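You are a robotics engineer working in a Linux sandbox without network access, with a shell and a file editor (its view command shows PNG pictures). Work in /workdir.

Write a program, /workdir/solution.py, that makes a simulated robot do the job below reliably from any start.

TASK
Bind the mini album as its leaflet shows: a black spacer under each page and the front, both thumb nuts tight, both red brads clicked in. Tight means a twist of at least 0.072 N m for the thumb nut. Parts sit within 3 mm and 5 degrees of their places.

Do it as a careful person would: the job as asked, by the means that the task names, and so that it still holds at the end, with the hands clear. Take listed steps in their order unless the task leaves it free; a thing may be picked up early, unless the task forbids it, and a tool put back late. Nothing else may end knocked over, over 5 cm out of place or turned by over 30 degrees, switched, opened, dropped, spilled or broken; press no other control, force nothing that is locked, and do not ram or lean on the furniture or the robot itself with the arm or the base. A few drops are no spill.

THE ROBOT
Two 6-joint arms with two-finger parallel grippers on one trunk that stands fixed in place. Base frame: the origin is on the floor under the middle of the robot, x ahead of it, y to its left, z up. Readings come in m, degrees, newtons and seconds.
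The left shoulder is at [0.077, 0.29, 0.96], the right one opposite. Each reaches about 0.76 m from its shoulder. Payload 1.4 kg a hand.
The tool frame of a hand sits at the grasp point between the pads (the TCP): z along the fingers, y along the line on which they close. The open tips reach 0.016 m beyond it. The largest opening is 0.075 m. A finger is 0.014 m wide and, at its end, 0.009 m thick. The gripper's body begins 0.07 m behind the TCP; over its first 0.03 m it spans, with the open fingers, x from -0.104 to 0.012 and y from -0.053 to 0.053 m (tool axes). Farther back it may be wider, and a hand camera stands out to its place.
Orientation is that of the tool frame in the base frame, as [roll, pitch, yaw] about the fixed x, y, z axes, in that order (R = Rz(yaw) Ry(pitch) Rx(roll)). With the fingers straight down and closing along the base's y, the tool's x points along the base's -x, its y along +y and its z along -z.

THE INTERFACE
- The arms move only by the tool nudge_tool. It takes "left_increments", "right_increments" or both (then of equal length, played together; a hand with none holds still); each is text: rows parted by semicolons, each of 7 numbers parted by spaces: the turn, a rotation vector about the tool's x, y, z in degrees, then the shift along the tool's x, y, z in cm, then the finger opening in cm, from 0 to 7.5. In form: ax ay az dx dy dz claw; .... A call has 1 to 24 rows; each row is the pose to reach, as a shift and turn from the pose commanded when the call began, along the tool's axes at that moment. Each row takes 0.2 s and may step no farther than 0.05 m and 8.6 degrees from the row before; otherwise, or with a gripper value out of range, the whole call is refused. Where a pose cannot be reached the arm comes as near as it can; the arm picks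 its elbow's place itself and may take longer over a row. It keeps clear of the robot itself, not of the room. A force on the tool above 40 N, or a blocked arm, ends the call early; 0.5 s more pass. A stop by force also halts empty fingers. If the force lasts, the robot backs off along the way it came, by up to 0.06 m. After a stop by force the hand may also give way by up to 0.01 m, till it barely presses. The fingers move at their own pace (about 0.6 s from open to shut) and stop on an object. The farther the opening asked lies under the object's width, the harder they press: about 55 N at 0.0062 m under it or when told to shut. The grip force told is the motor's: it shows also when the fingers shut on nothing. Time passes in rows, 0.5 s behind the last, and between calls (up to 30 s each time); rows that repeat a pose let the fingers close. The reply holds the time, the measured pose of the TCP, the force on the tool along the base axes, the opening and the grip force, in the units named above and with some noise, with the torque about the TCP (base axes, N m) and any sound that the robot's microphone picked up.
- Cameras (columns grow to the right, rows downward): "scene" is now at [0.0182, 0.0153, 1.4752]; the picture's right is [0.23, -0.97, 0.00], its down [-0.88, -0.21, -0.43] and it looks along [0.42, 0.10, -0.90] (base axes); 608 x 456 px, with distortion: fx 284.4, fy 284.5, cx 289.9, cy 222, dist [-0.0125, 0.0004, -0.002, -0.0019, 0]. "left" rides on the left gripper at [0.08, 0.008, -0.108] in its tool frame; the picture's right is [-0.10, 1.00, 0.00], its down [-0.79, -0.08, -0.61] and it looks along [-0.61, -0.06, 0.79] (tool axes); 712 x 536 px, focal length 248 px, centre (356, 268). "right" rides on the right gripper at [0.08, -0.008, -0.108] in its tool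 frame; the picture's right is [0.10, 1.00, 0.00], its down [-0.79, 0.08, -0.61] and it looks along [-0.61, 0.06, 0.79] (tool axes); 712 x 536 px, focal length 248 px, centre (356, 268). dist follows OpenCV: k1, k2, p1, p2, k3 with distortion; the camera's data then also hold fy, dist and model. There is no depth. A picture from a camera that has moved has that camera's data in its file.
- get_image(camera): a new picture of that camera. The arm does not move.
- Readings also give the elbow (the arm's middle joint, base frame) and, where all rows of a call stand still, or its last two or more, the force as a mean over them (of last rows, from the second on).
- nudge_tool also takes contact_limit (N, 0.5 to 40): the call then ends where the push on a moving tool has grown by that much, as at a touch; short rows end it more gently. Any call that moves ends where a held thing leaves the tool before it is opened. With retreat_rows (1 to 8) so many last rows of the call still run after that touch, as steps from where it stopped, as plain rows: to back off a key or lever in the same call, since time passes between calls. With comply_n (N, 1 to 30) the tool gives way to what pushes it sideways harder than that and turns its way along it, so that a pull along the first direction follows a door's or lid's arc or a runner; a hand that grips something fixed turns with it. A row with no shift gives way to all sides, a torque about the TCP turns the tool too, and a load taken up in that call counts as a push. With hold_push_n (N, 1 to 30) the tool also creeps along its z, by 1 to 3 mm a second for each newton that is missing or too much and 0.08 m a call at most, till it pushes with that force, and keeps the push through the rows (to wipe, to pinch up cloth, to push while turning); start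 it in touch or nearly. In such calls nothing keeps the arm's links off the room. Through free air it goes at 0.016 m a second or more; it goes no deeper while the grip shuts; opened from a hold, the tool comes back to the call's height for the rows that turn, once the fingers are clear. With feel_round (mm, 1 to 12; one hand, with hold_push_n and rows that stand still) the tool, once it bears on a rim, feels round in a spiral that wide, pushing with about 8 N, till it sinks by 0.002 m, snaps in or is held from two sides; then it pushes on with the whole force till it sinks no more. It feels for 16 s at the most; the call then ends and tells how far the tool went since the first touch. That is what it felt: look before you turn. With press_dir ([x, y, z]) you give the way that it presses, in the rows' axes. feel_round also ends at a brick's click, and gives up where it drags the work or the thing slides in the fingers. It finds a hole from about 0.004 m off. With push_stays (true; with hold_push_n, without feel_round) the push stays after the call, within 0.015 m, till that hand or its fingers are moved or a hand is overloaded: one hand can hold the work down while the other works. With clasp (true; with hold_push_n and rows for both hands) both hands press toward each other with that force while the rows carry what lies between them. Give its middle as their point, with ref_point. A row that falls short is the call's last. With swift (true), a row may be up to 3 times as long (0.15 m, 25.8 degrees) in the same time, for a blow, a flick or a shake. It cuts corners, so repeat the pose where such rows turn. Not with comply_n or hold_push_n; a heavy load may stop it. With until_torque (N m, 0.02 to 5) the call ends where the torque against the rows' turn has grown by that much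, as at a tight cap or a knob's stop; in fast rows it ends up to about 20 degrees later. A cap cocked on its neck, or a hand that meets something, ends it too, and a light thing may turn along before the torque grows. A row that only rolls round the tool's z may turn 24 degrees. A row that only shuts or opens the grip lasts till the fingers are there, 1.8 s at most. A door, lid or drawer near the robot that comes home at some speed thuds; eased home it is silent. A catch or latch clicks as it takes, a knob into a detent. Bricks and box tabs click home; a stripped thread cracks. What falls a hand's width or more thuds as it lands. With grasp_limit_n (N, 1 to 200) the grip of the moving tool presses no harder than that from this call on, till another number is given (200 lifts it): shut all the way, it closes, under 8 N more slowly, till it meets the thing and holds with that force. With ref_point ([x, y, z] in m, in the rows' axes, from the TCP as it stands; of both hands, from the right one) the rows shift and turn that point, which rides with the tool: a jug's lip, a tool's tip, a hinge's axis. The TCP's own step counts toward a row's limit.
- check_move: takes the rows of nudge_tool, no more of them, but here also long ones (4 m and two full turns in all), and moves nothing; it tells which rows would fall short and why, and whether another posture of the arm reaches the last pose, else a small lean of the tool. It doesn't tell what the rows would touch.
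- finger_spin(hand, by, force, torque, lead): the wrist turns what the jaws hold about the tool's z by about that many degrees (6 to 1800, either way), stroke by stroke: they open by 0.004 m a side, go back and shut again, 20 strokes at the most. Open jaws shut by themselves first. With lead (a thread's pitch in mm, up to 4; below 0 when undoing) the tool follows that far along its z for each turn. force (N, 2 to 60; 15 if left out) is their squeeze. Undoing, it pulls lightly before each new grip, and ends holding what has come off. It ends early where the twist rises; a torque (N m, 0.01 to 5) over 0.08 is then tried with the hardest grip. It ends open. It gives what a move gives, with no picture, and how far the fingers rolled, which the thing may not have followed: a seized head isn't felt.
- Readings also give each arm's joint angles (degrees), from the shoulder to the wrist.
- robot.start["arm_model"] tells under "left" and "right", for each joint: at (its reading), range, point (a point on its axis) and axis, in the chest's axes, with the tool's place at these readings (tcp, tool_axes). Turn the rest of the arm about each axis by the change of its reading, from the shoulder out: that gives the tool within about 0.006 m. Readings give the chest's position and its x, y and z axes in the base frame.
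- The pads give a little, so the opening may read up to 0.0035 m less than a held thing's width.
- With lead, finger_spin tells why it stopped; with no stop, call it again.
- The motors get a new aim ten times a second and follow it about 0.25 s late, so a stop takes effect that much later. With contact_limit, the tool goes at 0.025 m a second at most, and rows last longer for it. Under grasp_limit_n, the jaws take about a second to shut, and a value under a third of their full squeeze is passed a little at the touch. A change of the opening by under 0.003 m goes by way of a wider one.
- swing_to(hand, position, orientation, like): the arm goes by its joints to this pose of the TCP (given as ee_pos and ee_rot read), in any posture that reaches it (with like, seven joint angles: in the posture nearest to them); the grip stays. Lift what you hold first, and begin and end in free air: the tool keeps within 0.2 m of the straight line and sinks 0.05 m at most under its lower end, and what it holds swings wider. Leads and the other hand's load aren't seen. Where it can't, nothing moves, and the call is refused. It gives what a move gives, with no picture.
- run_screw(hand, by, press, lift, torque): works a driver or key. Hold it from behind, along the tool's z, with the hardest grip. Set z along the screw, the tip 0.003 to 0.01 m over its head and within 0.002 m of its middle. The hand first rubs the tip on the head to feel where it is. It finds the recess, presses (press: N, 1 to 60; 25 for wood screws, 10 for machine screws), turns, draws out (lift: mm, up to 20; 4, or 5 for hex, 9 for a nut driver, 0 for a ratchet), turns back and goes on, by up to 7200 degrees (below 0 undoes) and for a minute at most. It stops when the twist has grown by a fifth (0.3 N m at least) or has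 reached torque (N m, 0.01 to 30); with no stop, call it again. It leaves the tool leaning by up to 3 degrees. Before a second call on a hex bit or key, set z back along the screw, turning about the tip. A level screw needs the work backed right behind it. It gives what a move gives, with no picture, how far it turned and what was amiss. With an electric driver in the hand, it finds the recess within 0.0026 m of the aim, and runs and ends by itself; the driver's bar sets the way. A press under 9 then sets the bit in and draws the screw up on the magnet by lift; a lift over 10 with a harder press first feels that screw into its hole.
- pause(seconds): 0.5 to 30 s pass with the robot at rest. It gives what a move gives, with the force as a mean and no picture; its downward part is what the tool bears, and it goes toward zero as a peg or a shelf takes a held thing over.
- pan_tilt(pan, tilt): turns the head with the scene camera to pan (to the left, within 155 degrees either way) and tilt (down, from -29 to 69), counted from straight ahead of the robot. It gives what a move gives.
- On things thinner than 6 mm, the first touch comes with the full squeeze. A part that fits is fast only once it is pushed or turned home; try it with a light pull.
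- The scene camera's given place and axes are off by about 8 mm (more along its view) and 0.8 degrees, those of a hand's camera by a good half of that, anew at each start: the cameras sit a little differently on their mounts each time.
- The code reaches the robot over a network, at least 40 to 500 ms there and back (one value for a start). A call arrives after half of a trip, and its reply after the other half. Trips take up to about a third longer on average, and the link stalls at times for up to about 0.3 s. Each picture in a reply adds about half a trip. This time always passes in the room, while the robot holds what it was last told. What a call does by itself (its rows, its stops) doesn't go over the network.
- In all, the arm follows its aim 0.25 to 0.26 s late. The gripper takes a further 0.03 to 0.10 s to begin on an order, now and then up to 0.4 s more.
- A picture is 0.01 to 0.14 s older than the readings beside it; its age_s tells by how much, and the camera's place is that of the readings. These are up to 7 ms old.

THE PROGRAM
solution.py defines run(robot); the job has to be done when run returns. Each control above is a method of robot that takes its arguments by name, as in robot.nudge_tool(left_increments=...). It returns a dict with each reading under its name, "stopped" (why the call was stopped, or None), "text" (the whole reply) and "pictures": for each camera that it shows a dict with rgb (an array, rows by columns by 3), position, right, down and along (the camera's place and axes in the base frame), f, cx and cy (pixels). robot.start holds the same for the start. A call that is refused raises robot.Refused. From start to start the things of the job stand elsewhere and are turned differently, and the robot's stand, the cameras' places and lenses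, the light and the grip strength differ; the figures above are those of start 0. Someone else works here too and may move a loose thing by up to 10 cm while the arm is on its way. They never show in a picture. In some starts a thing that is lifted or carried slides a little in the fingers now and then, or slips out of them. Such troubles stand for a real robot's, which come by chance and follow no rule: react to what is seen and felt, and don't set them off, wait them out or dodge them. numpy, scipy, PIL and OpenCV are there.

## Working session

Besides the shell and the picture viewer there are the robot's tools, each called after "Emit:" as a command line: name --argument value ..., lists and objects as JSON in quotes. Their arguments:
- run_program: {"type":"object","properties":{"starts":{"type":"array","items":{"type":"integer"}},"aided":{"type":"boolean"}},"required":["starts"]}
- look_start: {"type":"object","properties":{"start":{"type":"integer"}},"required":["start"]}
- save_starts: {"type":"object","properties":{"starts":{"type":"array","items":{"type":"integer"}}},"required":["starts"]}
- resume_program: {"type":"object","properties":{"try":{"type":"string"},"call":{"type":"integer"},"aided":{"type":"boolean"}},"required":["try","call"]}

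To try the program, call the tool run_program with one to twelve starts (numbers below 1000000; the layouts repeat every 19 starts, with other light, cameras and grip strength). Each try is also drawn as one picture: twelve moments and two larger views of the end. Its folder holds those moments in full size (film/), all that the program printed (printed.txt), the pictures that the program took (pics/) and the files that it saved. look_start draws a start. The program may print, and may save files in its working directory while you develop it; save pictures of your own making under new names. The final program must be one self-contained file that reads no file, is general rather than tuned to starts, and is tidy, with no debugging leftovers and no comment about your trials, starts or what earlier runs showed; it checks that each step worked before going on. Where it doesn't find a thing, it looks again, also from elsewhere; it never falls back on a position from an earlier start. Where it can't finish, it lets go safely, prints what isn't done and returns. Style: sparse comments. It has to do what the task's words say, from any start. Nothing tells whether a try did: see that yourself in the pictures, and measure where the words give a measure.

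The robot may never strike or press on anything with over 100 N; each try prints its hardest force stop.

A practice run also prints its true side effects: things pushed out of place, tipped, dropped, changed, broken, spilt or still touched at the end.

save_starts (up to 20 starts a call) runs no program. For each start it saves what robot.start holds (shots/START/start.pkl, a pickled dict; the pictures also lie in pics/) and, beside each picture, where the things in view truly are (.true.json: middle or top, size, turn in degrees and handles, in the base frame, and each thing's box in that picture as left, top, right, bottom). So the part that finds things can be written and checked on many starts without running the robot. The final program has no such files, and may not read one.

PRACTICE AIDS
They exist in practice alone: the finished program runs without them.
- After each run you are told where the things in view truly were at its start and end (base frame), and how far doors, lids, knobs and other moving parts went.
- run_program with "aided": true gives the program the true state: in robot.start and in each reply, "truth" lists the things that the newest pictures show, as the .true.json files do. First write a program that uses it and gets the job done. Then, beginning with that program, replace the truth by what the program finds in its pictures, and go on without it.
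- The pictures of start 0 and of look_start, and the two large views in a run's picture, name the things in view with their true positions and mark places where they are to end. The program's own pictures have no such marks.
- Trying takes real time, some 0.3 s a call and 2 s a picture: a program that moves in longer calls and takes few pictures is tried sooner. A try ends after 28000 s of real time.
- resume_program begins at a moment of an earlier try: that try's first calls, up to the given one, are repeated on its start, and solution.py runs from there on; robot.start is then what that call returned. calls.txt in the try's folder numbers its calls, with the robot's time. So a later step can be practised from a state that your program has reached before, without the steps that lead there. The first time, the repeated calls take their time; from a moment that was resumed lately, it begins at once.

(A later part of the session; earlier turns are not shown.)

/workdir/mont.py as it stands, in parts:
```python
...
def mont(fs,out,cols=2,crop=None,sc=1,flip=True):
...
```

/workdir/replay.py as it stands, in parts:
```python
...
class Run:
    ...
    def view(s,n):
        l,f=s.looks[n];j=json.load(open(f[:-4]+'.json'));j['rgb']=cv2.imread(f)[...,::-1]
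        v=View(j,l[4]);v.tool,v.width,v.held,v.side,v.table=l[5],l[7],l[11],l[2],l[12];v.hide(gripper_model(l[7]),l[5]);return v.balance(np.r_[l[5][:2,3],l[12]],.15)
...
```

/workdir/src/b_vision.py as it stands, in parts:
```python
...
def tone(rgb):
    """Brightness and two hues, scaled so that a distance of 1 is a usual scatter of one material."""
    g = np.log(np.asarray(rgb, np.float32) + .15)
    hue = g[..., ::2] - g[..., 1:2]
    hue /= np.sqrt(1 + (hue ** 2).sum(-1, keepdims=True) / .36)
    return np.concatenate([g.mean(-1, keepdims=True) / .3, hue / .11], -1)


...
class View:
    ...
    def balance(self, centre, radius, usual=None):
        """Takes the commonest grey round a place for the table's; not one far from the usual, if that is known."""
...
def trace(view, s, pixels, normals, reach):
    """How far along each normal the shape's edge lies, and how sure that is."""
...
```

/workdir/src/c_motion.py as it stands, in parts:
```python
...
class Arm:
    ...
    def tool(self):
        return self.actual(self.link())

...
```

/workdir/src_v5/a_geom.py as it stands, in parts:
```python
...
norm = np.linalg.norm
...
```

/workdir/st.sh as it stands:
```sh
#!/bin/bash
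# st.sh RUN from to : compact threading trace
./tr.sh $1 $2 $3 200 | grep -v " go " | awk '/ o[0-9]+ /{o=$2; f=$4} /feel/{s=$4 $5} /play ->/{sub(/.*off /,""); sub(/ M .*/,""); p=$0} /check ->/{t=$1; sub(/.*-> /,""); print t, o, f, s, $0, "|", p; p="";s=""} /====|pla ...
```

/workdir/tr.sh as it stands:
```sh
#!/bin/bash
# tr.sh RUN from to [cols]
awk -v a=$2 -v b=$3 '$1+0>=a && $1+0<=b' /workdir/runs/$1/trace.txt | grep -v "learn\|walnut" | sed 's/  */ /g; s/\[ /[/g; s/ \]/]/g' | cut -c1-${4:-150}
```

```bash
cd /workdir; ./st.sh 017_start25 534 700 | cut -c1-150 | head -22; echo ...; ./st.sh 017_start25 740 960 | cut -c1-150 | head -36
```

```text
 534 bind ==== green call 270
 534 plan -> green cost 14 left grip [-5. 0. 13.] tilt 20
561 o093 0.96  [0.23 -21.42 13.77 0.22 -20.82 12.65] | 
564 o094 0.97  [-0.62 1.32 2.89 -0.62 1.31 3.47] | 
570 o095 0.96 [2.52.5] [-1.12 -0.69 -0.37 -1.12 -1.17 -0.62] | [-1.39 1.54 -1.29] [0.35 0.3 -0.05] F [1.4, -2.2, -0.8]
576 o096 0.95 [1.81.8] [-3.6 1.52 0.6 -3.61 1.72 0.07] | [-3.71 -2.1 -0.67] [0.06 0.47 -0.27] F [4.0, -2.9, 1.2]
582 o097 0.95 [3.13.1] [-2.06 -1.96 0.74 -2.06 -2.36 0.01] | [-3.66 1.5 -1.09] [0.22 0.59 0.08] F [-1.4, 0.1, 0.4]
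588 o098 0.97 [2.52.5] [-1.16 2.15 1.42 -1.17 2.44 0.27] | [-3.81 -1.74 -0.26] [0.21 0.54 -0.29] F [1.2, 0.6, 0.2]
594 o099 0.97 [1.81.8] [-1.1 -1.91 0.5 -1.11 -2.31 -0.17] | [-3.93 -1.26 -0.63] [-0.02 0.6 -0.17] F [-2.1, 1.6, 0.7]
600 o100 0.95 [3.13.1] [-1.78 -0.01 0.64 -1.79 -0.05 -0.14] | [-4.58 0.3 -0.94] [0.3 0.6 0.01] F [-2.7, 2.3, 0.2]
606 o101 0.95 [2.52.5] [-0.87 0.5 0.32 -0.87 0.05 -0.49] | [-3.55 -0.46 -0.91] [0.21 0.57 -0.34] F [0.7, -0.7, 0.2]
613 o102 0.97 [1.81.8] [-0.17 -2.42 0.56 -0.18 -2.97 0.07] | [-2.94 0.29 -1.08] [0.17 0.57 -0.04] F [0.1, -0.3, 0.4]
619 o103 0.96 [3.13.1] [-0.85 0.43 -0.89 -0.88 0.19 -3.13] | [-4.04 -2.19 -1.86] [0.1 0.67 -0.51] F [2.0, -2.3, -0.2]
625 o104 0.92 [2.52.5] [-0.88 -0.72 -5.84 -0.88 -0.79 -6.41] | [-1.05 -0.19 -1.6] [0.2 0.14 -0.02] F [1.4, -1.9, 0.5]
632 o105 0.92 [1.81.8] [-0.9 0.67 -7.02 -0.9 0.55 -6.71] | [-1.39 0.48 -0.99] [0.2 -0.31 -0.11] F [-1.7, 0.4, -0.8]
638 o106 0.92 [3.13.1] [-0.79 0.03 -7.1 -0.79 -0.38 -7.07] | [-0.94 -1.27 -0.23] [-0.17 -0.09 -0.36] F [-1.3, 0.7, 0.0]
644 o107 0.92 [2.52.5] [-0.79 -0.05 -7.35 -0.79 0.04 -7.47] | [-0.86 1.07 -0.5] [0.29 0.04 0.15] F [-5.0, 4.9, 0.1]
651 o108 0.92 [1.81.8] [-0.73 0.54 -7.26 -0.73 0.57 -7.28] | [-0.69 0.51 0.08] [0.37 -0.12 0.02] F [4.4, -4.9, 0.7]
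657 o109 0.93 [3.13.1] [-0.77 -0.55 -7. -0.77 -0.88 -6.89] | [-1.04 -0.73 0.2] [0.05 -0.13 -0.25] F [-0.3, 0.5, -0.2]
664 o110 0.92 [2.52.5] [-0.55 -0.3 -7.12 -0.55 -0.5 -7.47] | [-0.5 -0.45 -0.31] [0.16 0.17 -0.18] F [-2.4, 0.9, -0.3]
670 o111 0.92 [1.81.8] [-0.64 0.16 -7.16 -0.64 0.04 -7.48] | [-0.48 0.11 0.02] [0.32 0.12 -0.1] F [2.2, -1.3, 0.7]
676 o112 0.92 [3.13.1] [-0.71 -0.09 -6.95 -0.71 -0.11 -7.42] | [-0.75 -0.11 0.17] [0.17 0.28 -0.04] F [0.7, -2.5, -0.6]
...
745 o123 0.92  [-0.21 0.01 -7.01 -0.21 -0.3 -7.02] | [-0.64 -0.14 -0.67] [0.07 -0.07 -0.15] F [-1.5, 1.8, 0.7]
751 o124 0.9 [3.13.1] [-0.13 0.38 -6.78 -0.13 0.26 -6.45] | [-0.28 0.2 0.34] [0.07 -0.35 -0.14] F [-0.4, 0.8, -0.2]
 765 bind ==== green call 356
 765 plan -> green cost 14 left grip [-5. 0. 13.] tilt 20
779 o128 0.97  [1.08 -23.58 10.23 1.04 -23.41 7.67] | 
782 o129 0.97  [0.29 -0.17 5.25 0.26 -0.44 3.07] | 
788 o130 0.98 [2.52.5] [-2.97 0.27 -0.64 -3.03 0.04 -3.71] | [-3.32 0.2 -3.17] [0.14 0.87 -0.23] F [1.3, -0.8, 0.8]
794 o131 0.93 [1.81.8] [-0. 0.72 -7.28 -0.02 0.52 -8.83] | [0.01 0.33 -3.63] [0.19 -0.26 -0.29] F [3.3, -2.5, 0.0]
801 o132 0.92 [3.13.1] [-0.08 0.69 -11.47 -0.14 0.51 -14.4] | [-0.23 0.56 -5.22] [0.11 0.04 -0.21] F [-1.1, 0.9, -0.1]
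804 o133 0.92  [-0.2 0.61 -16.4 -0.2 0.24 -16.51] | [0.27 0.09 0.75] [-0.12 -0.1 -0.32] F [0.4, -0.6, -0.7]
 809 seated -> True [-0.8 0.27 -1.14 1.18 0.86 -0.65]
 809 bind ==== spacer call 380
 809 plan -> spacer cost 7 left grip [-4. 0. 13.] tilt 15
827 o137 0.95  [2.43 -13.29 14.15 2.42 -13.64 13.38] | 
830 o138 0.95  [-4.53 -2.17 2.97 -4.55 -2.09 1.26] | 
836 o139 0.94 [2.52.5] [-0.73 1.49 3.32 -0.73 1.82 3.22] | [-0.66 1.17 1.77] [0.03 -0.04 0.18] F [1.1, -2.4, 0.1]
842 o140 0.93 [1.81.8] [0.48 3.13 3.73 0.47 3.61 3.75] | [0.68 3.3 2.46] [0.21 -0.15 0.35] F [1.9, -2.3, 1.1]
849 o141 0.94 [3.13.1] [-1.48 0.76 -1.27 -1.48 0.69 -1.95] | [-1.68 3.03 -3.14] [0.11 0.4 0.34] F [-6.0, 4.8, 0.3]
855 o142 0.83 [2.52.5] [-1.06 -0.01 -6.66 -1.08 0.25 -5.] | [0.03 -0.62 -0.93] [-0.53 -0.09 0.06] F [1.2, -1.6, -0.2]
862 o143 0.91 [1.81.8] [0.15 -0.5 -4.23 0.15 -0.52 -4.16] | [0.16 -1.78 1.23] [-0.44 0.13 -0.22] F [-1.9, 2.1, 1.5]
868 o144 0.9 [3.13.1] [-0.48 -0.19 -4.03 -0.49 -0.27 -4.08] | [-0.29 -0.17 0.1] [-0.14 -0.03 -0.08] F [-1.7, 1.7, 2.3]
874 o145 0.8 [2.52.5] [-0.79 -0.32 -6.76 -0.79 -0.32 -7.16] | [-0.48 -0.16 -2.32] [-0.15 0.35 0.] F [-3.5, 2.4, 0.3]
881 o146 0.81 [1.81.8] [-0.89 -0.25 -6.85 -0.89 -0.19 -7.38] | [-0.71 0.24 -0.64] [-0.11 0.18 0.14] F [-0.5, -0.9, 1.7]
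887 o147 0.84 [3.13.1] [-0.15 -0.18 -7.22 -0.15 0. -6.93] | [-0.13 0.51 0.81] [-0.22 0.21 0.09] F [1.7, -0.3, -0.2]
893 o148 0.92 [2.52.5] [0.07 -0.16 -4.7 0.07 -0.05 -4.64] | [-0.09 0.32 2.23] [-0.14 0.13 0.12] F [-5.9, 4.2, 1.3]
900 o149 0.91 [1.81.8] [-0.13 -0.14 -4.12 -0.13 -0.08 -4.19] | [0.1 -0.03 0.13] [-0.23 -0.03 0.03] F [0.0, -1.8, 1.4]
906 o150 0.85 [3.13.1] [-1.4 -0.3 -6.31 -1.4 -0.23 -6.99] | [-0.84 -0.57 -2.45] [-0.56 0.27 0.09] F [2.7, -2.3, 0.4]
912 o151 0.91 [2.52.5] [-0.19 -0.04 -4.47 -0.2 0.01 -3.81] | [-0.71 0.53 2.48] [-0.36 -0.15 0.02] F [-2.4, 0.4, 5.4]
918 o152 0.91 [1.81.8] [-0.26 -0.14 -3.95 -0.26 -0.08 -3.84] | [0.13 0.17 0.36] [-0.45 -0.05 0.08] F [-1.0, 1.0, 1.2]
925 o153 0.88 [3.13.1] [-0.84 0.01 -3.58 -0.84 0.35 -3.71] | [-0.68 0.7 0.92] [-0.24 -0.06 0.23] F [4.5, -4.1, -0.2]
931 o154 0.93 [2.52.5] [-0.26 -0.02 -4.2 -0.26 0.05 -4.06] | [-0.45 0.28 0.44] [-0.25 0.12 0.09] F [1.5, -2.4, 3.5]
937 o155 0.9 [1.81.8] [-0.33 -0.32 -3.58 -0.33 -0.32 -3.71] | [-0.19 -0.54 0.89] [-0.29 0.12 -0.01] F [2.1, -2.1, -0.1]
944 o156 0.91 [3.13.1] [-0.35 -0.18 -3.21 -0.35 -0.15 -3.78] | [-0.01 -0.29 0.9] [-0.33 0.32 -0.] F [1.1, -2.0, 0.5]
950 o157 0.91 [2.52.5] [-0.33 -0.17 -4.1 -0.33 -0.02 -4.13] | [-0.52 0.06 0.21] [-0.22 0.13 0.12] F [-2.1, -0.3, 2.0]
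957 o158 0.92 [1.81.8] [-0.35 -0.44 -3.44 -0.35 -0.48 -3.7] | [-0.21 -1.14 0.86] [-0.61 0.15 -0.1] F [1.6, -1.1, 1.7]
```

```bash
cd /workdir; cat > an61.py <<'E'
import re,glob,sys,numpy as np
def arr(s): return np.array([float(x) for x in re.findall(r'-?\d+\.?\d*(?:e-?\d+)?',s)])
for f in sorted(glob.glob('runs/%s_start*/trace.txt'%sys.argv[1])):
    out=[];kind=None;seq=[];arm='';fl=0
    def flush():
        if seq: out.append('%s%s:%s'%(kind[:2],arm,','.join(seq)))
    for l in open(f):
        if '====' in l: flush(); kind=l.split()[3];seq=[];fl=0
        if kind in('nut','brad'): break
        if 'plan ->' in l and 'cost' in l: arm=l.split('cost')[1].split()[1][0].upper()
        if ' feel ' in l: fl=1
        if ' check ->' in l and fl:
            c=arr(l.split('->')[1]); seq.append('%.0f'%(-(c[2]+c[5])/2+0.001))
    print(f[9:16],' '.join(out).replace('-0','0'))
E
python3 an61.py 017; grep TRUE runs/017_start24/trace.txt | sed 's/  */ /g' | awk '$1>719 && $1<945' | cut -c1-110 | awk 'NR%2==1'
```

```text
start19 spR:4,6,12,30 blR:5,9,13,30 spR:-1,4,6,10,27 reR:2,6,11,25 spL:-1,2,7,11,20 crR:2,7,10,7,7,11,19 spL:0,-1,4,10,12,15 grL:6,12 spL:4,7 frL:5,8
start20 spR:5,7,11,34 blL:4,5,10,13,30 spR:4,9,15,28 reR:3,9,13,24 spR:3,7,10,7,7,7,10,12,20 crR:-5,5,6,6,7,6,6,9,11,17 spR:0,0,2,10,14 grL:6,11 spL:-3,-4,2,6,4,9,11 frL:7,12
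start21 spR:4,7,13,34 blR:4,7,11,29 spR:2,8,13,29 reR:1,1,5,7,11,25 spR:5,9,14,23 crR:3,9,13,22 spR:4,6,12,18 grL:1,4,7,11 spL:3,7,9 frL:0,0,3,7,9
start22 spR:5,9,14,31 blR:2,7,11,29 spR:4,10,13,25 reR:6,9,12,22 spL:4,9,12,22 crR:4,10,14,20 spL:5,9,14 grL:0,4,8,11 spL:4,9 frL:3,7
start23 spR:5,7,11,32
start24 spR:5,6,12,33 blR:3,6,12,30 spR:4,9,13,30 reR:0,-1,3,8,6,9,9,5,7,11,24 spR:-1,5,5,5,11,22 crR:-6,4,9,15,21 spR:4,6,7,6,9,14 grL:5,6,12,17 spL:3,8 frL:1,5,5,6,5,6,5,5,5,5,6,5,-2,-4,-5,-3,-3,-2,-2,-2,-2,-2,-2,-2,-3,-2,-2,-3,-2,-2 frL:9
start25 spR:4,10,12,34 blL:3,7,10,12,30 spR:4,7,10,27 reR:1,6,11,24 spR:0,4,6,6,6,12,17 crR:0,3,7,7,7,11,20 spR:1,7,11,14 grL:0,0,0,-1,0,0,0,0,2,6,7,7,7,7,7,7,7,7,8,7,7,7,0,1,5,7,7,6,7,7 grL:2,8,13,16 spL:-3,-4,2,6,4,4,7,7,7,5,4,7,4,4,4,4,4,3,4,4,4,4,4,4,3,4,4,4,4,4 spL:3,8,9,8,8,11 frL:5,9
start26 spR:4,6,10,14,33 blR:3,7,10,13,29 spR:5,10,13,25 reR:3,6,8,13,24 spR:-2,5,10,24 crR:1,6,11,19 spR:5,6,11,14 grR:5,10,14 spR:4,10,12 frL:4,7,9
start27 spR:4,7,10,30 blL:6,7,11,31 spR:5,7,11,27 reR:4,9,8,13,25 spR:5,6,12,21 crR:3,5,11,19 spR:5,10,13 grL:1,1,6,7,7,7,9,13 spL:-3,4,10 frL:2,6
start28 spR:-1,4,6,13,34 blL:3,8,13,32 spL:5,10,14,28 reR:4,11,26 spR:5,6,12,20 crR:3,8,1,0,0,0,0,-1,0,0,0,-1,1,7,9,15,20 spL:5,6,10,14 grL:4,7,11 spL:-3,3,8,10 frL:6,3,-3,1,-5,9
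start29 spR:4,7,11,35 blR:3,7,14,30 spR:5,6,10,14,28 reR:-11,-10,-4,-10,-9,-11,-11,-10,-10,-10,-8,-10,-2,-1,-1,-1,-1,10,22 spR:4,5,9,13,20 crR:3,6,11,20 spR:4,5,8,12,16 grL:3,7,10,12 spL:4,7,7 frL:6,7,10
start30 spR:5,9,13,32 blR:0,0,3,9,13,31 spR:4,7,11,28 reR:4,8,12,25 spR:-1,4,7,6,7,7,10,8,10,19 crR:4,6,10,20 spR:-1,0,-6,5,7,7,7,11,15 grR:5,7,12 spL:5,11 frL:6,11
 720 TRUE front [ -0.7 -23.3 50. ] y-44 t1 | back [-0. 0. 18.] y-45 t0
 728 TRUE front [-1.4 0. 38. ] y-45 t1 | back [-0.7 0.7 18. ] y-45 t0
 741 TRUE front [-0.7 0.7 35. ] y-45 t2 | back [-0. 0. 18.] y-45 t0
 753 TRUE front [-0. 1.4 34. ] y-45 t0 | back [ 0.7 0.7 18. ] y-45 t0
 766 TRUE front [-0.7 0.7 34. ] y-45 t1 | back [ 0.7 0.7 18. ] y-45 t0
 778 TRUE front [ 0.7 0.7 34. ] y-45 t1 | back [-0. 0. 18.] y-45 t0
 791 TRUE front [ 0.7 0.7 33. ] y-45 t1 | back [ 0.7 0.7 18. ] y-45 t0
 803 TRUE front [-0.7 0.7 34. ] y-45 t1 | back [-0. 0. 18.] y-45 t0
 816 TRUE front [ 1.4 1.4 37. ] y-45 t2 | back [ 0.7 0.7 18. ] y-45 t0
 828 TRUE front [ 1.4 1.4 34. ] y-45 t1 | back [ 0.7 0.7 18. ] y-45 t0
 840 TRUE front [ 1.4 1.4 34. ] y-45 t1 | back [ 0.7 0.7 18. ] y-45 t0
 853 TRUE front [ 1.4 1.4 34. ] y-45 t0 | back [ 0.7 0.7 18. ] y-45 t0
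 865 TRUE front [ 1.4 1.4 34. ] y-45 t0 | back [ 0.7 0.7 18. ] y-45 t0
 878 TRUE front [ 1.4 1.4 34. ] y-45 t1 | back [ 0.7 0.7 18. ] y-45 t0
 890 TRUE front [ 1.4 1.4 33. ] y-45 t0 | back [ 0.7 0.7 18. ] y-45 t0
 902 TRUE front [ 1.4 1.4 33. ] y-45 t0 | back [ 0.7 0.7 18. ] y-45 t0
 934 TRUE front [ 2.1 -21.9 54. ] y-45 t0 | back [ 0.7 0.7 18. ] y-45 t0
 942 TRUE front [-0.7 0.7 31. ] y-45 t2 | back [-0.7 0.7 18. ] y-45 t0
```

```bash
cd /workdir; awk '$1+0>=797 && $1+0<=816' runs/017_start24/trace.txt | sed 's/  */ /g' | grep -v "feel\|play" | cut -c1-150; echo; awk '$1+0>=320 && $1+0<=350' runs/017_start29/trace.txt | sed 's/  */ /g' | grep -v "feel\|TRUE" | cut -c1-150;  echo; awk '$1+0>=635 && $1+0<=670' runs/017_start28/trace.txt | sed 's/  */ /g' | grep -v "feel\|play" | cut -c1-150
```

```text
 797 TRUE front [ 0.7 0.7 34. ] y-45 t1 | back [ 0.7 0.7 18. ] y-45 t0
 797 o139 black 0.93 487 [-0.02 0. 0.02 0.01 0. -0.01] 
 797 o139 walnut 0.85 476 [ 0.12 -0.43 -0.22 0.03 0.45 0.04] (7 fits)
 797 learn [ 0.12 -0.43 -0.22 0.03 0.45 0.04] -> [ 0.03 -0.09 -0.29 0.08 0.33 0.03]
 797 check -> [-0.22 0.07 -4.57 -0.22 0.25 -4.47]
 803 TRUE front [-0.7 0.7 34. ] y-45 t1 | back [-0. 0. 18.] y-45 t0
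 803 o140 black 0.91 488 [ 0.02 -0. -0.01 -0.01 -0.02 0.01] 
 803 o140 walnut 0.9 383 [ 0.28 -0.33 2.85 1.82 0.28 0.55] (7 fits)
 803 learn [ 2.45 2.18 -8.91 -0.24 -1.84 -0.21] -> [ 0.12 0.19 -0.88 -0.19 0.11 0.01]
 803 check -> [-2.33 -1.92 4.05 -2.39 -1.53 0.85]
 809 TRUE front [ 1.4 1.4 35. ] y-45 t2 | back [ 0.7 0.7 18. ] y-45 t0
 809 o141 black 0.94 488 [-0.01 0. 0.02 -0.02 0.01 -0.01] 
 809 o141 walnut 0.92 459 [ 0.04 0.13 -5.42 -0.2 0.35 0.02] (7 fits)
 809 learn [ 0.94 -1.2 -2.67 0.61 0.89 0.03] -> [ 0.28 -0.13 -1.65 0.54 0.58 0.08]
 809 check -> [-1.39 -1.7 3.65 -1.39 -1.7 4.24]
 816 TRUE front [ 1.4 1.4 37. ] y-45 t2 | back [ 0.7 0.7 18. ] y-45 t0
 816 o142 black 0.94 488 [-0. -0.01 0. 0.01 0.05 -0.01] 
 816 o142 walnut 0.89 449 [-0.1 0.05 -4.53 -0.53 0.23 -0.07] (7 fits)
 816 learn [ 0.33 0.71 -1.79 1.3 0.58 0.27] -> [ 0.2 0.25 -1.35 0.87 0.43 0.19]
 816 check -> [-1.41 -0.85 5.34 -1.41 -0.83 5.43]

 321 go -> [ 573. -197. 778.] x1 off [-0.86 0.18 -0.26] [-0.11 -0.03 0.12] F [1.5, -0.5, 1.3] w 74.3
 322 grip -> w 56.4 f 52.8
 322 take -> True
 324 go -> [ 572. -197. 790.] x1 off [0.64 0.9 0.05] [-0.17 -0.06 -0.42] F [-1.4, -1.3, -1.2] w 56.4
 326 go -> [ 573. -196. 835.] x1 off [1.92 0.38 4.48] [ 0.11 -0.6 0.04] F [-2.1, 0.2, -0.7] w 56.4
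 331 go -> [353. -36. 835.] x1 off [-2.01 -2.11 -0.54] [ 0.03 0.08 -0.12] F [2.7, 1.3, -0.5] w 56.4
 331 o048 red 0.95 408 [-0.1 -0.04 1.26 -0.01 -0.12 -0.14] 
 331 o048 walnut 0.81 372 [ 0.68 3.83 -4.01 3.53 1.02 0.75] (7 fits)
 331 learn [ 4.07 7.12 -13.77 0.09 -0.22 0.01] -> [ 0.51 1.17 -3.02 0.46 0.73 0.31]
 331 check -> [ -2.3 -31.41 26.18 -2.31 -31.34 24.92]
 334 go -> [369. -20. 824.] x1 off [2.76 2.28 2.61] [-0.09 0.05 0.13] F [-5.0, -4.4, 4.7] w 56.4
 334 o049 red 0.93 408 [ 0.09 -0. -0.11 -0.09 0.01 -0.01] 
 334 o049 walnut 0.83 337 [ 0.49 -0.38 2.2 -0.88 0.86 -0.17] (7 fits)
 334 learn [ 1.97 -5.93 -6.48 -5.18 1.73 -0.4 ] -> [ 0.36 0.18 -2.46 -3.09 1.4 -0.55]
 334 check -> [-1.47 7.77 11.25 -1.47 7.71 11.76]
 341 play -> None off [-2.77 4.22 6.85] [1.15 0.07 0.54] F [-1.8, -3.0, 8.7] M [0.06, -0.08, 0.0] w 56.4 f 2.2 
 341 o050 red 0.94 409 [-0.19 -0.09 0.26 0.17 0.17 0.12] 
 341 o050 walnut 0.85 317 [ 0.04 -0.13 4.78 0.4 0.11 0.02] (7 fits)
 341 learn [-2.01 -0.1 -2.06 2.15 -1.51 0.49] -> [-0.07 -0.18 0.48 1.45 -0.62 0.24]
 341 check -> [-0.38 4.68 11.6 -0.4 5.24 10.02]
 348 play -> None off [0.68 4.61 8.98] [ 1.31 -0. 0.02] F [-2.0, -2.7, 8.3] M [0.1, 0.06, 0.01] w 56.4 f 2.2 
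 348 o051 red 0.94 407 [-0.01 -0.01 0.09 -0. 1.07 0.01] 
 348 o051 walnut 0.76 367 [-0.96 1.32 4.64 -4.55 1.26 -0.12] (7 fits)
 348 learn [-0.17 -0.65 -3.07 -3.23 5.1 -1.79] -> [ 0.55 -0.24 -3.89 -2.3 2.47 -0.68]
 348 check -> [-1.57 3.59 9.02 -1.62 5.25 11.2 ]

 636 go -> [364. -28. 816.] x1 off [-0.3 -0.06 1.98] [ 0.05 -0.08 -0.25] F [3.2, -4.2, 0.4] w 57.0
 636 TRUE front [ 0.7 -0.7 45. ] y-45 t0 | back [ 0.7 -0.7 18. ] y-45 t0
 636 o115 black 0.94 454 [ 0.04 -0.01 -0.06 -0.05 -0.01 0.01] 
 636 o115 walnut 0.89 426 [ 0.02 -0.21 0.78 -0.15 -0.11 -0.13] (7 fits)
 636 learn [ 0.02 -0.21 0.78 -0.15 -0.11 -0.13] -> [-0.05 -0.07 0.42 -0.12 -0.09 -0.08]
 636 check -> [-0.12 -0.01 5.57 -0.12 -0.27 5.6 ]
 642 TRUE front [-0.7 -0.7 34. ] y-45 t1 | back [-0.7 -0.7 18. ] y-45 t0
 642 o116 black 0.91 454 [-0.01 0. 0.01 -0.05 0.02 -0.01] 
 642 o116 walnut 0.85 346 [ 0.12 0.74 3.18 -1.15 -0.78 -0.11] (7 fits)
 642 learn [ 0.95 -0.08 0.96 -1.31 -5.66 0.08] -> [-0.06 0.01 0.99 -0.65 -0.55 -0.08]
 642 check -> [ 0.05 -0.88 -2.02 -0.37 -1.3 -10.27]
 649 TRUE front [-1.4 0. 33. ] y-45 t5 | back [-0.7 -0.7 18. ] y-45 t0
 649 o117 black 0.92 454 [ 0.01 0.01 0.01 -0.08 0.04 0.01] 
 649 o117 walnut 0.75 469 [ 1.22 -0.53 -8.09 -3.01 1.46 -0.54] (7 fits)
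 649 learn [ 2. 1.05 -4.06 -4.25 -1.1 -1.31] -> [ 0.07 0.24 -0.22 -1.92 -0.11 -0.41]
 649 check -> [-2.1 -4.32 -2.35 -2.11 -3.32 -2.75]
 651 go -> [360. -30. 817.] x1 off [ 0.47 0.57 -3.76] [-0.19 0.04 -0.01] F [0.5, 0.0, -1.5] w 57.0
 651 TRUE front [-1.4 0. 37. ] y-45 t5 | back [-0.7 -0.7 18. ] y-45 t0
 651 o118 black 0.94 454 [-0.02 -0.01 0.03 0.08 0.05 0.02] 
 651 o118 walnut 0.83 441 [ 0.46 1.24 -3.75 -0.48 1.87 -0.01] (7 fits)
 651 learn [ 0.46 1.24 -3.75 -0.48 1.87 -0.01] -> [ 0.36 0.67 -2.53 -0.38 1.15 0.04]
 651 check -> [-2.84 -4.32 2.32 -2.85 -3.24 3.01]
 657 TRUE front [-0.7 0.7 34. ] y-46 t5 | back [-0. 0. 18.] y-45 t0
 657 o119 black 0.91 453 [ 0.03 0.01 -0.03 0.01 0.18 -0.02] 
 657 o119 walnut 0.84 423 [ 1.46 -1.15 -4.24 -1.1 0.49 -0.25] (7 fits)
 657 learn [ 1.46 -1.15 -4.24 -1.1 0.49 -0.25] -> [ 0.56 0.2 -2.68 -0.87 0.52 -0.17]
 657 check -> [-2.9 -3.13 -1.09 -2.9 -3.61 -1.79]
 659 go -> [360. -28. 818.] x1 off [-0.49 0.7 -1.54] [-0.37 -0.12 0.02] F [-0.1, -0.3, -1.3] w 57.0
 659 TRUE front [-1.4 0. 39. ] y-46 t5 | back [-0. 0. 18.] y-45 t0
 659 o120 black 0.94 454 [-0.02 0. 0.05 0.05 0.02 -0.01] 
 659 o120 walnut 0.81 424 [ 0.25 1.13 -2.62 -1.56 -0.19 -0.04] (7 fits)
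 659 learn [ 0.25 1.13 -2.62 -1.56 -0.19 -0.04] -> [ 0.36 0.74 -1.8 -1.5 -0.05 -0.07]
 659 check -> [-3.44 -3.43 4.89 -3.45 -3.95 4.46]
 665 TRUE front [-0. 0. 33.] y-46 t4 | back [-0. 0. 18.] y-45 t0
 665 o121 black 0.89 453 [ 0.01 -0.01 -0.05 -0.11 0.04 0.02] 
 665 o121 walnut 0.89 480 [ 0.34 -0.75 -4.15 1.86 1.45 0.09] (7 fits)
 665 learn [-2.99 -0.55 7.21 1.71 1.76 0.16] -> [-0.09 -0.11 0.4 0.66 -0.02 0.09]
 665 check -> [ 0.55 0.23 -10.2 0.53 -0.22 -8.63]
 669 grip -> w 66.8 f 0.0
 670 go -> [364. -28. 828.] x2 off [ 1.24 -0.89 3.41] [-0.76 -0.3 -0.19] F [2.0, -2.1, -0.5] w 66.8
 670 TRUE front [-0. 0. 29.] y-46 t1 | back [-0. 0. 18.] y-45 t0
 670 o122 black 0.94 457 [-0.12 0.22 -0.65 1.6 1.17 -0.53] 
 670 o122 walnut 0.82 279 [-0.8 0. -1.28 0.93 3.88 0.51] (7 fits)
 670 learn [ 0.22 0.53 -1.25 -0.2 0.52 0.06] -> [ 0.08 0.11 -0.62 -0.28 0.31 0.01]
 670 seated -> True [-0.38 -0.16 -0.02 1.52 0.97 -0.58]
 670 screw_on ==== nut call 355
 670 plan -> nut cost 24 left grip [-5. 3. 20.] tilt 35
```

```bash
cd /workdir; cat replay.py; cat mont.py; python3 -c "
from mont import mont
mont(['runs/017_start24/o139.jpg','runs/017_start24/o140.jpg','runs/017_start24/o142.jpg','runs/017_start29/o048.jpg','runs/017_start28/o116.jpg','runs/017_start28/o117.jpg'],'v/a.png',3,(200,130,800,700),1.0,False)"
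```

```text
from lib import *
import os
class Run:
    def __init__(s,d):
        s.d=d='runs/'+d;s.L=pickle.load(open(d+'/log.pkl','rb'));s.looks={}
        P=sorted([f for f in os.listdir(d+'/pics') if f.endswith('.png') and 'scene' not in f and not f.startswith('000')],key=lambda f:int(f.split('_')[0]))
        for l,f in zip([l for l in s.L if l[0]=='look'],P): s.looks[l[1]]=(l,d+'/pics/'+f)
    def view(s,n):
        l,f=s.looks[n];j=json.load(open(f[:-4]+'.json'));j['rgb']=cv2.imread(f)[...,::-1]
        v=View(j,l[4]);v.tool,v.width,v.held,v.side,v.table=l[5],l[7],l[11],l[2],l[12];v.hide(gripper_model(l[7]),l[5]);return v.balance(np.r_[l[5][:2,3],l[12]],.15)
    def fits(s,n,colour):
        F=[l for l in s.L if l[0]=='fit' and l[1]==n and l[2][0]==colour]
        l=max(F,key=lambda l:l[5][2]);return s.looks[n][0][4]@inv(l[3])@l[5][0],l[5][2]
def crop(v,p,r,sc=6,gain=125):
    u=v.project(np.array(p)).astype(int);im=np.clip(v.rgb[...,::-1]*gain,0,255).astype('u1');im=np.pad(im,((200,200),(200,200),(0,0)));u=u+200
    return cv2.resize(im[u[1]-r[1]:u[1]+r[1],u[0]-r[0]:u[0]+r[0]],None,fx=sc,fy=sc,interpolation=cv2.INTER_CUBIC)
import cv2,numpy as np,sys
def mont(fs,out,cols=2,crop=None,sc=1,flip=True):
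    ims=[]
    for f in fs:
        a=cv2.imread(f) if isinstance(f,str) else f
        if flip and not (isinstance(f,str) and 'scene' in f): a=a[::-1,::-1]
        if crop: a=a[crop[1]:crop[3],crop[0]:crop[2]]
        a=cv2.resize(np.ascontiguousarray(a),None,fx=sc,fy=sc,interpolation=cv2.INTER_CUBIC if sc>=1 else cv2.INTER_AREA)
        if isinstance(f,str): cv2.putText(a,f.split('/')[-1][:-4],(4,14),0,.5,(0,255,255),1)
        ims.append(a)
    H=max(a.shape[0] for a in ims);W=max(a.shape[1] for a in ims)
    ims=[np.pad(a,((0,H-a.shape[0]),(0,W-a.shape[1]),(0,0))) for a in ims]
    while len(ims)%cols: ims.append(ims[0]*0)
    cv2.imwrite(out,np.vstack([np.hstack(ims[i:i+cols]) for i in range(0,len(ims),cols)]))
```

View /workdir/v/a.png

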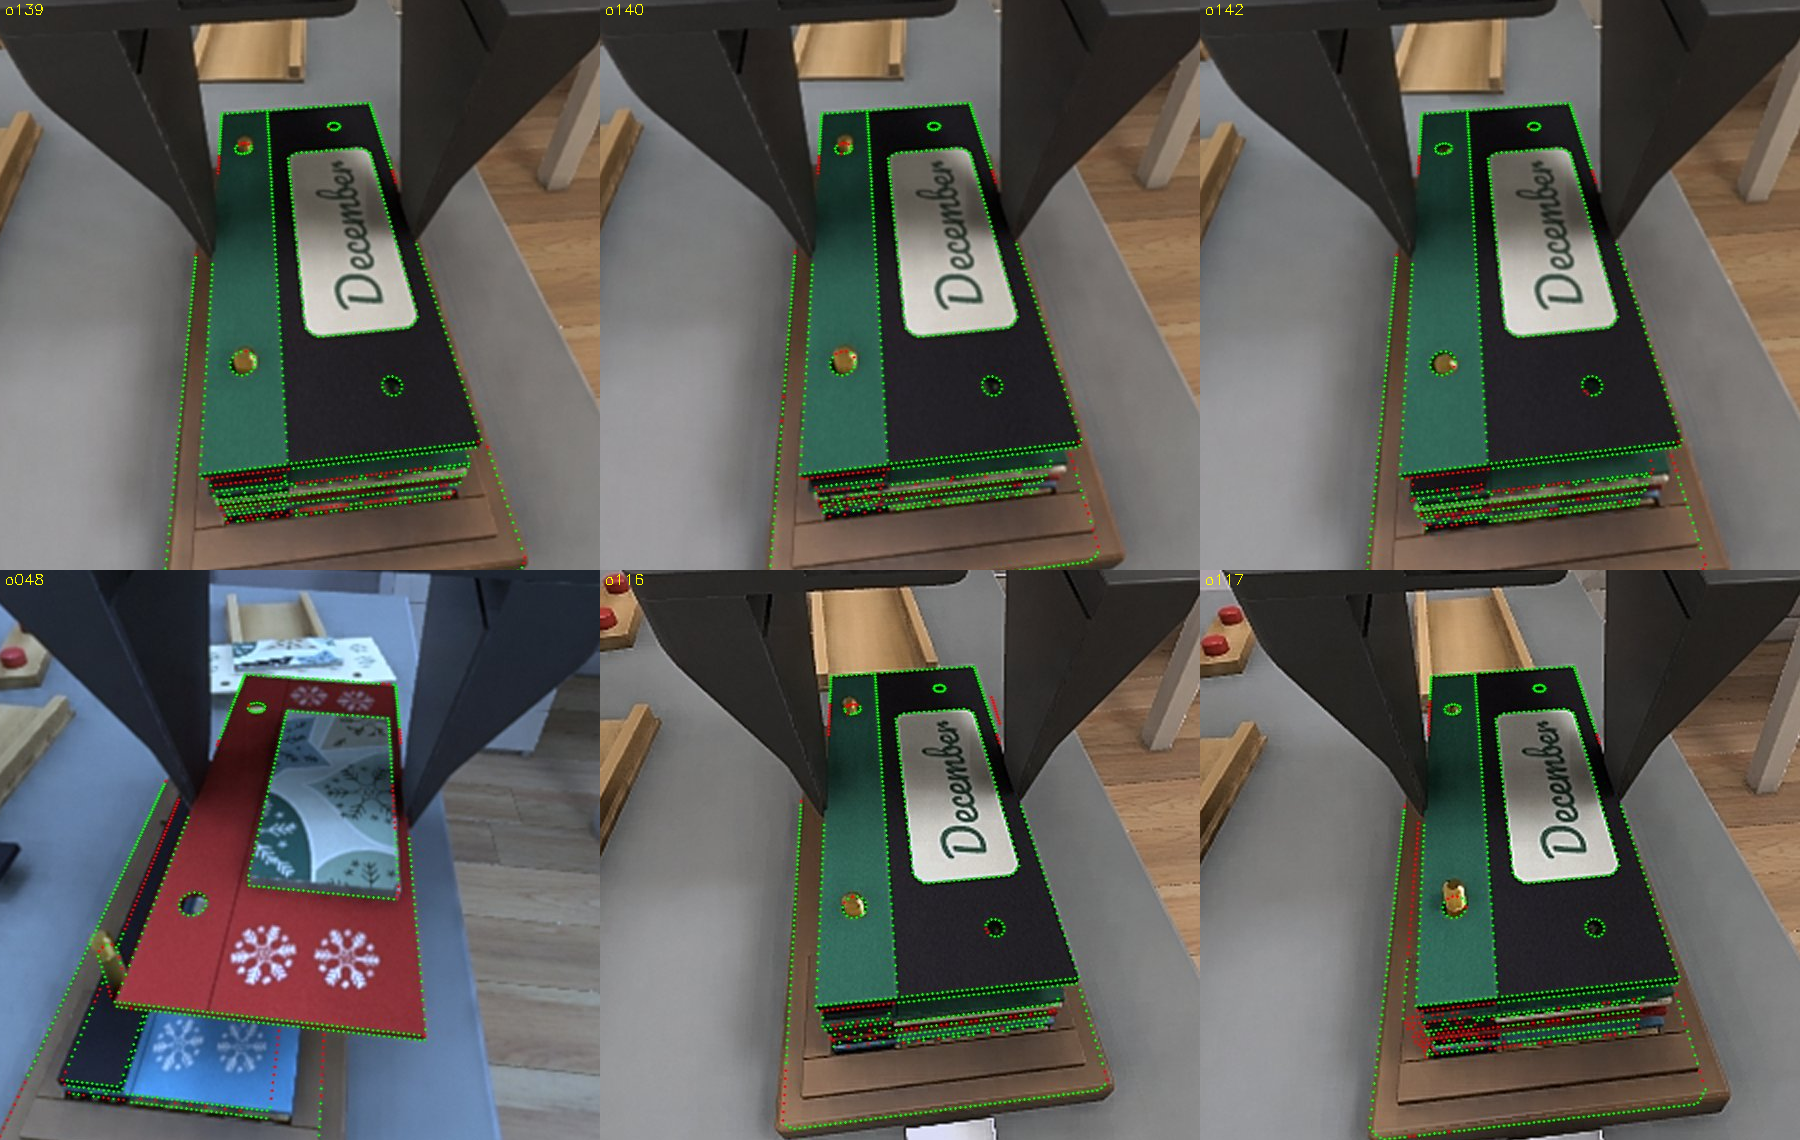

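```bash
cd /workdir; cat lib.py | head -30; cat > an62.py <<'E'
from replay import *
import sys
for s in (29,24,28,19):
    R=Run('017_start%d'%s)
    for side in ('left','right'):
        ns=[n for n in R.looks if R.looks[n][0][2]==side]
        V=[R.view(n) for n in ns[:5]]; usual=np.median([v.grey for v in V],axis=0)
        G=[]
        for n in ns[::3]:
            v=R.view(n); v.balance(np.r_[v.tool[:2,3],v.table],.15,usual); g=v.grey/usual; G.append((g.mean(),*(tone(g/g.mean())[1:])))
        G=np.array(G); print(s,side,np.round(usual),len(G),'bright',np.round(np.percentile(G[:,0],[0,10,50,90,100]),2),'hue',np.round(np.percentile(norm(G[:,1:],axis=1),[50,80,90,95,100]),2))
E
python3 an62.py
```

```text
import glob,pickle,json
from scipy.optimize import least_squares
src=''.join(open(f).read() for f in sorted(glob.glob('/workdir/src/[a-y]_*.py')))
exec(compile(src,'sol','exec'))
np.set_printoptions(suppress=True,linewidth=200,precision=2)
from mont import mont
def cam_of(pic):
    T=np.eye(4);T[:3,:3]=Rotation.from_matrix(np.array([pic['right'],pic['down'],pic['along']]).T).as_matrix();T[:3,3]=pic['position'];return T
def draw(view,items,sc=3,pad=15):
    im=cv2.resize(np.clip(view.rgb[...,::-1]*125,0,255).astype('u1'),None,fx=sc,fy=sc,interpolation=cv2.INTER_CUBIC);U=[]
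    hid=cv2.resize(view.hidden,None,fx=sc,fy=sc,interpolation=cv2.INTER_NEAREST)
    cv2.drawContours(im,cv2.findContours(hid,cv2.RETR_LIST,cv2.CHAIN_APPROX_NONE)[0],-1,(255,0,255),1)
    for shapes,T in items:
        C=inv(view.camera)@T
        for s,p,n in outline(view,shapes,C):
            if len(p)<3: continue
            u=view.pixels(apply(C,p));o,w=trace(view,s,u,n,2);U.append(u)
            for a,b,c in zip(u,o,w): cv2.circle(im,tuple(np.round(((a+.5)*sc-.5)*4).astype(int)),3,(0,255,0) if c>.3 and abs(b)<1 else (0,0,255),-1,cv2.LINE_AA,2)
    if not U: return im[::sc,::sc]
    U=np.vstack(U);a=np.maximum(U.min(0)-pad,0).astype(int)*sc;b=(U.max(0)+pad).astype(int)*sc
    return im[a[1]:b[1],a[0]:b[0]]
29 left [94. 97. 88.] 19 bright [0.88 0.93 1.   1.08 1.14] hue [0.07 0.09 0.1  0.1  0.12]
29 right [113. 120. 115.] 47 bright [0.9  0.92 1.01 1.09 1.19] hue [0.07 0.09 0.1  0.12 2.51]
24 left [137. 139. 133.] 23 bright [0.91 0.93 1.01 1.08 1.1 ] hue [0.1  0.11 0.11 0.12 0.13]
24 right [145. 143. 134.] 56 bright [0.9  0.94 1.02 1.11 1.2 ] hue [0.08 0.11 0.14 0.15 0.19]
28 left [137. 136. 124.] 31 bright [0.87 0.93 1.02 1.1  1.13] hue [0.05 0.09 0.11 0.11 0.12]
28 right [137. 139. 124.] 54 bright [0.88 0.97 1.1  1.18 1.21] hue [0.06 0.08 0.09 0.1  0.12]
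19 left [110. 104.  94.] 17 bright [0.9  0.91 0.95 1.03 1.04] hue [0.04 0.06 0.07 0.07 0.1 ]
19 right [109. 106.  98.] 54 bright [0.83 0.9  1.   1.1  1.18] hue [0.09 0.11 0.14 0.14 0.18]
```

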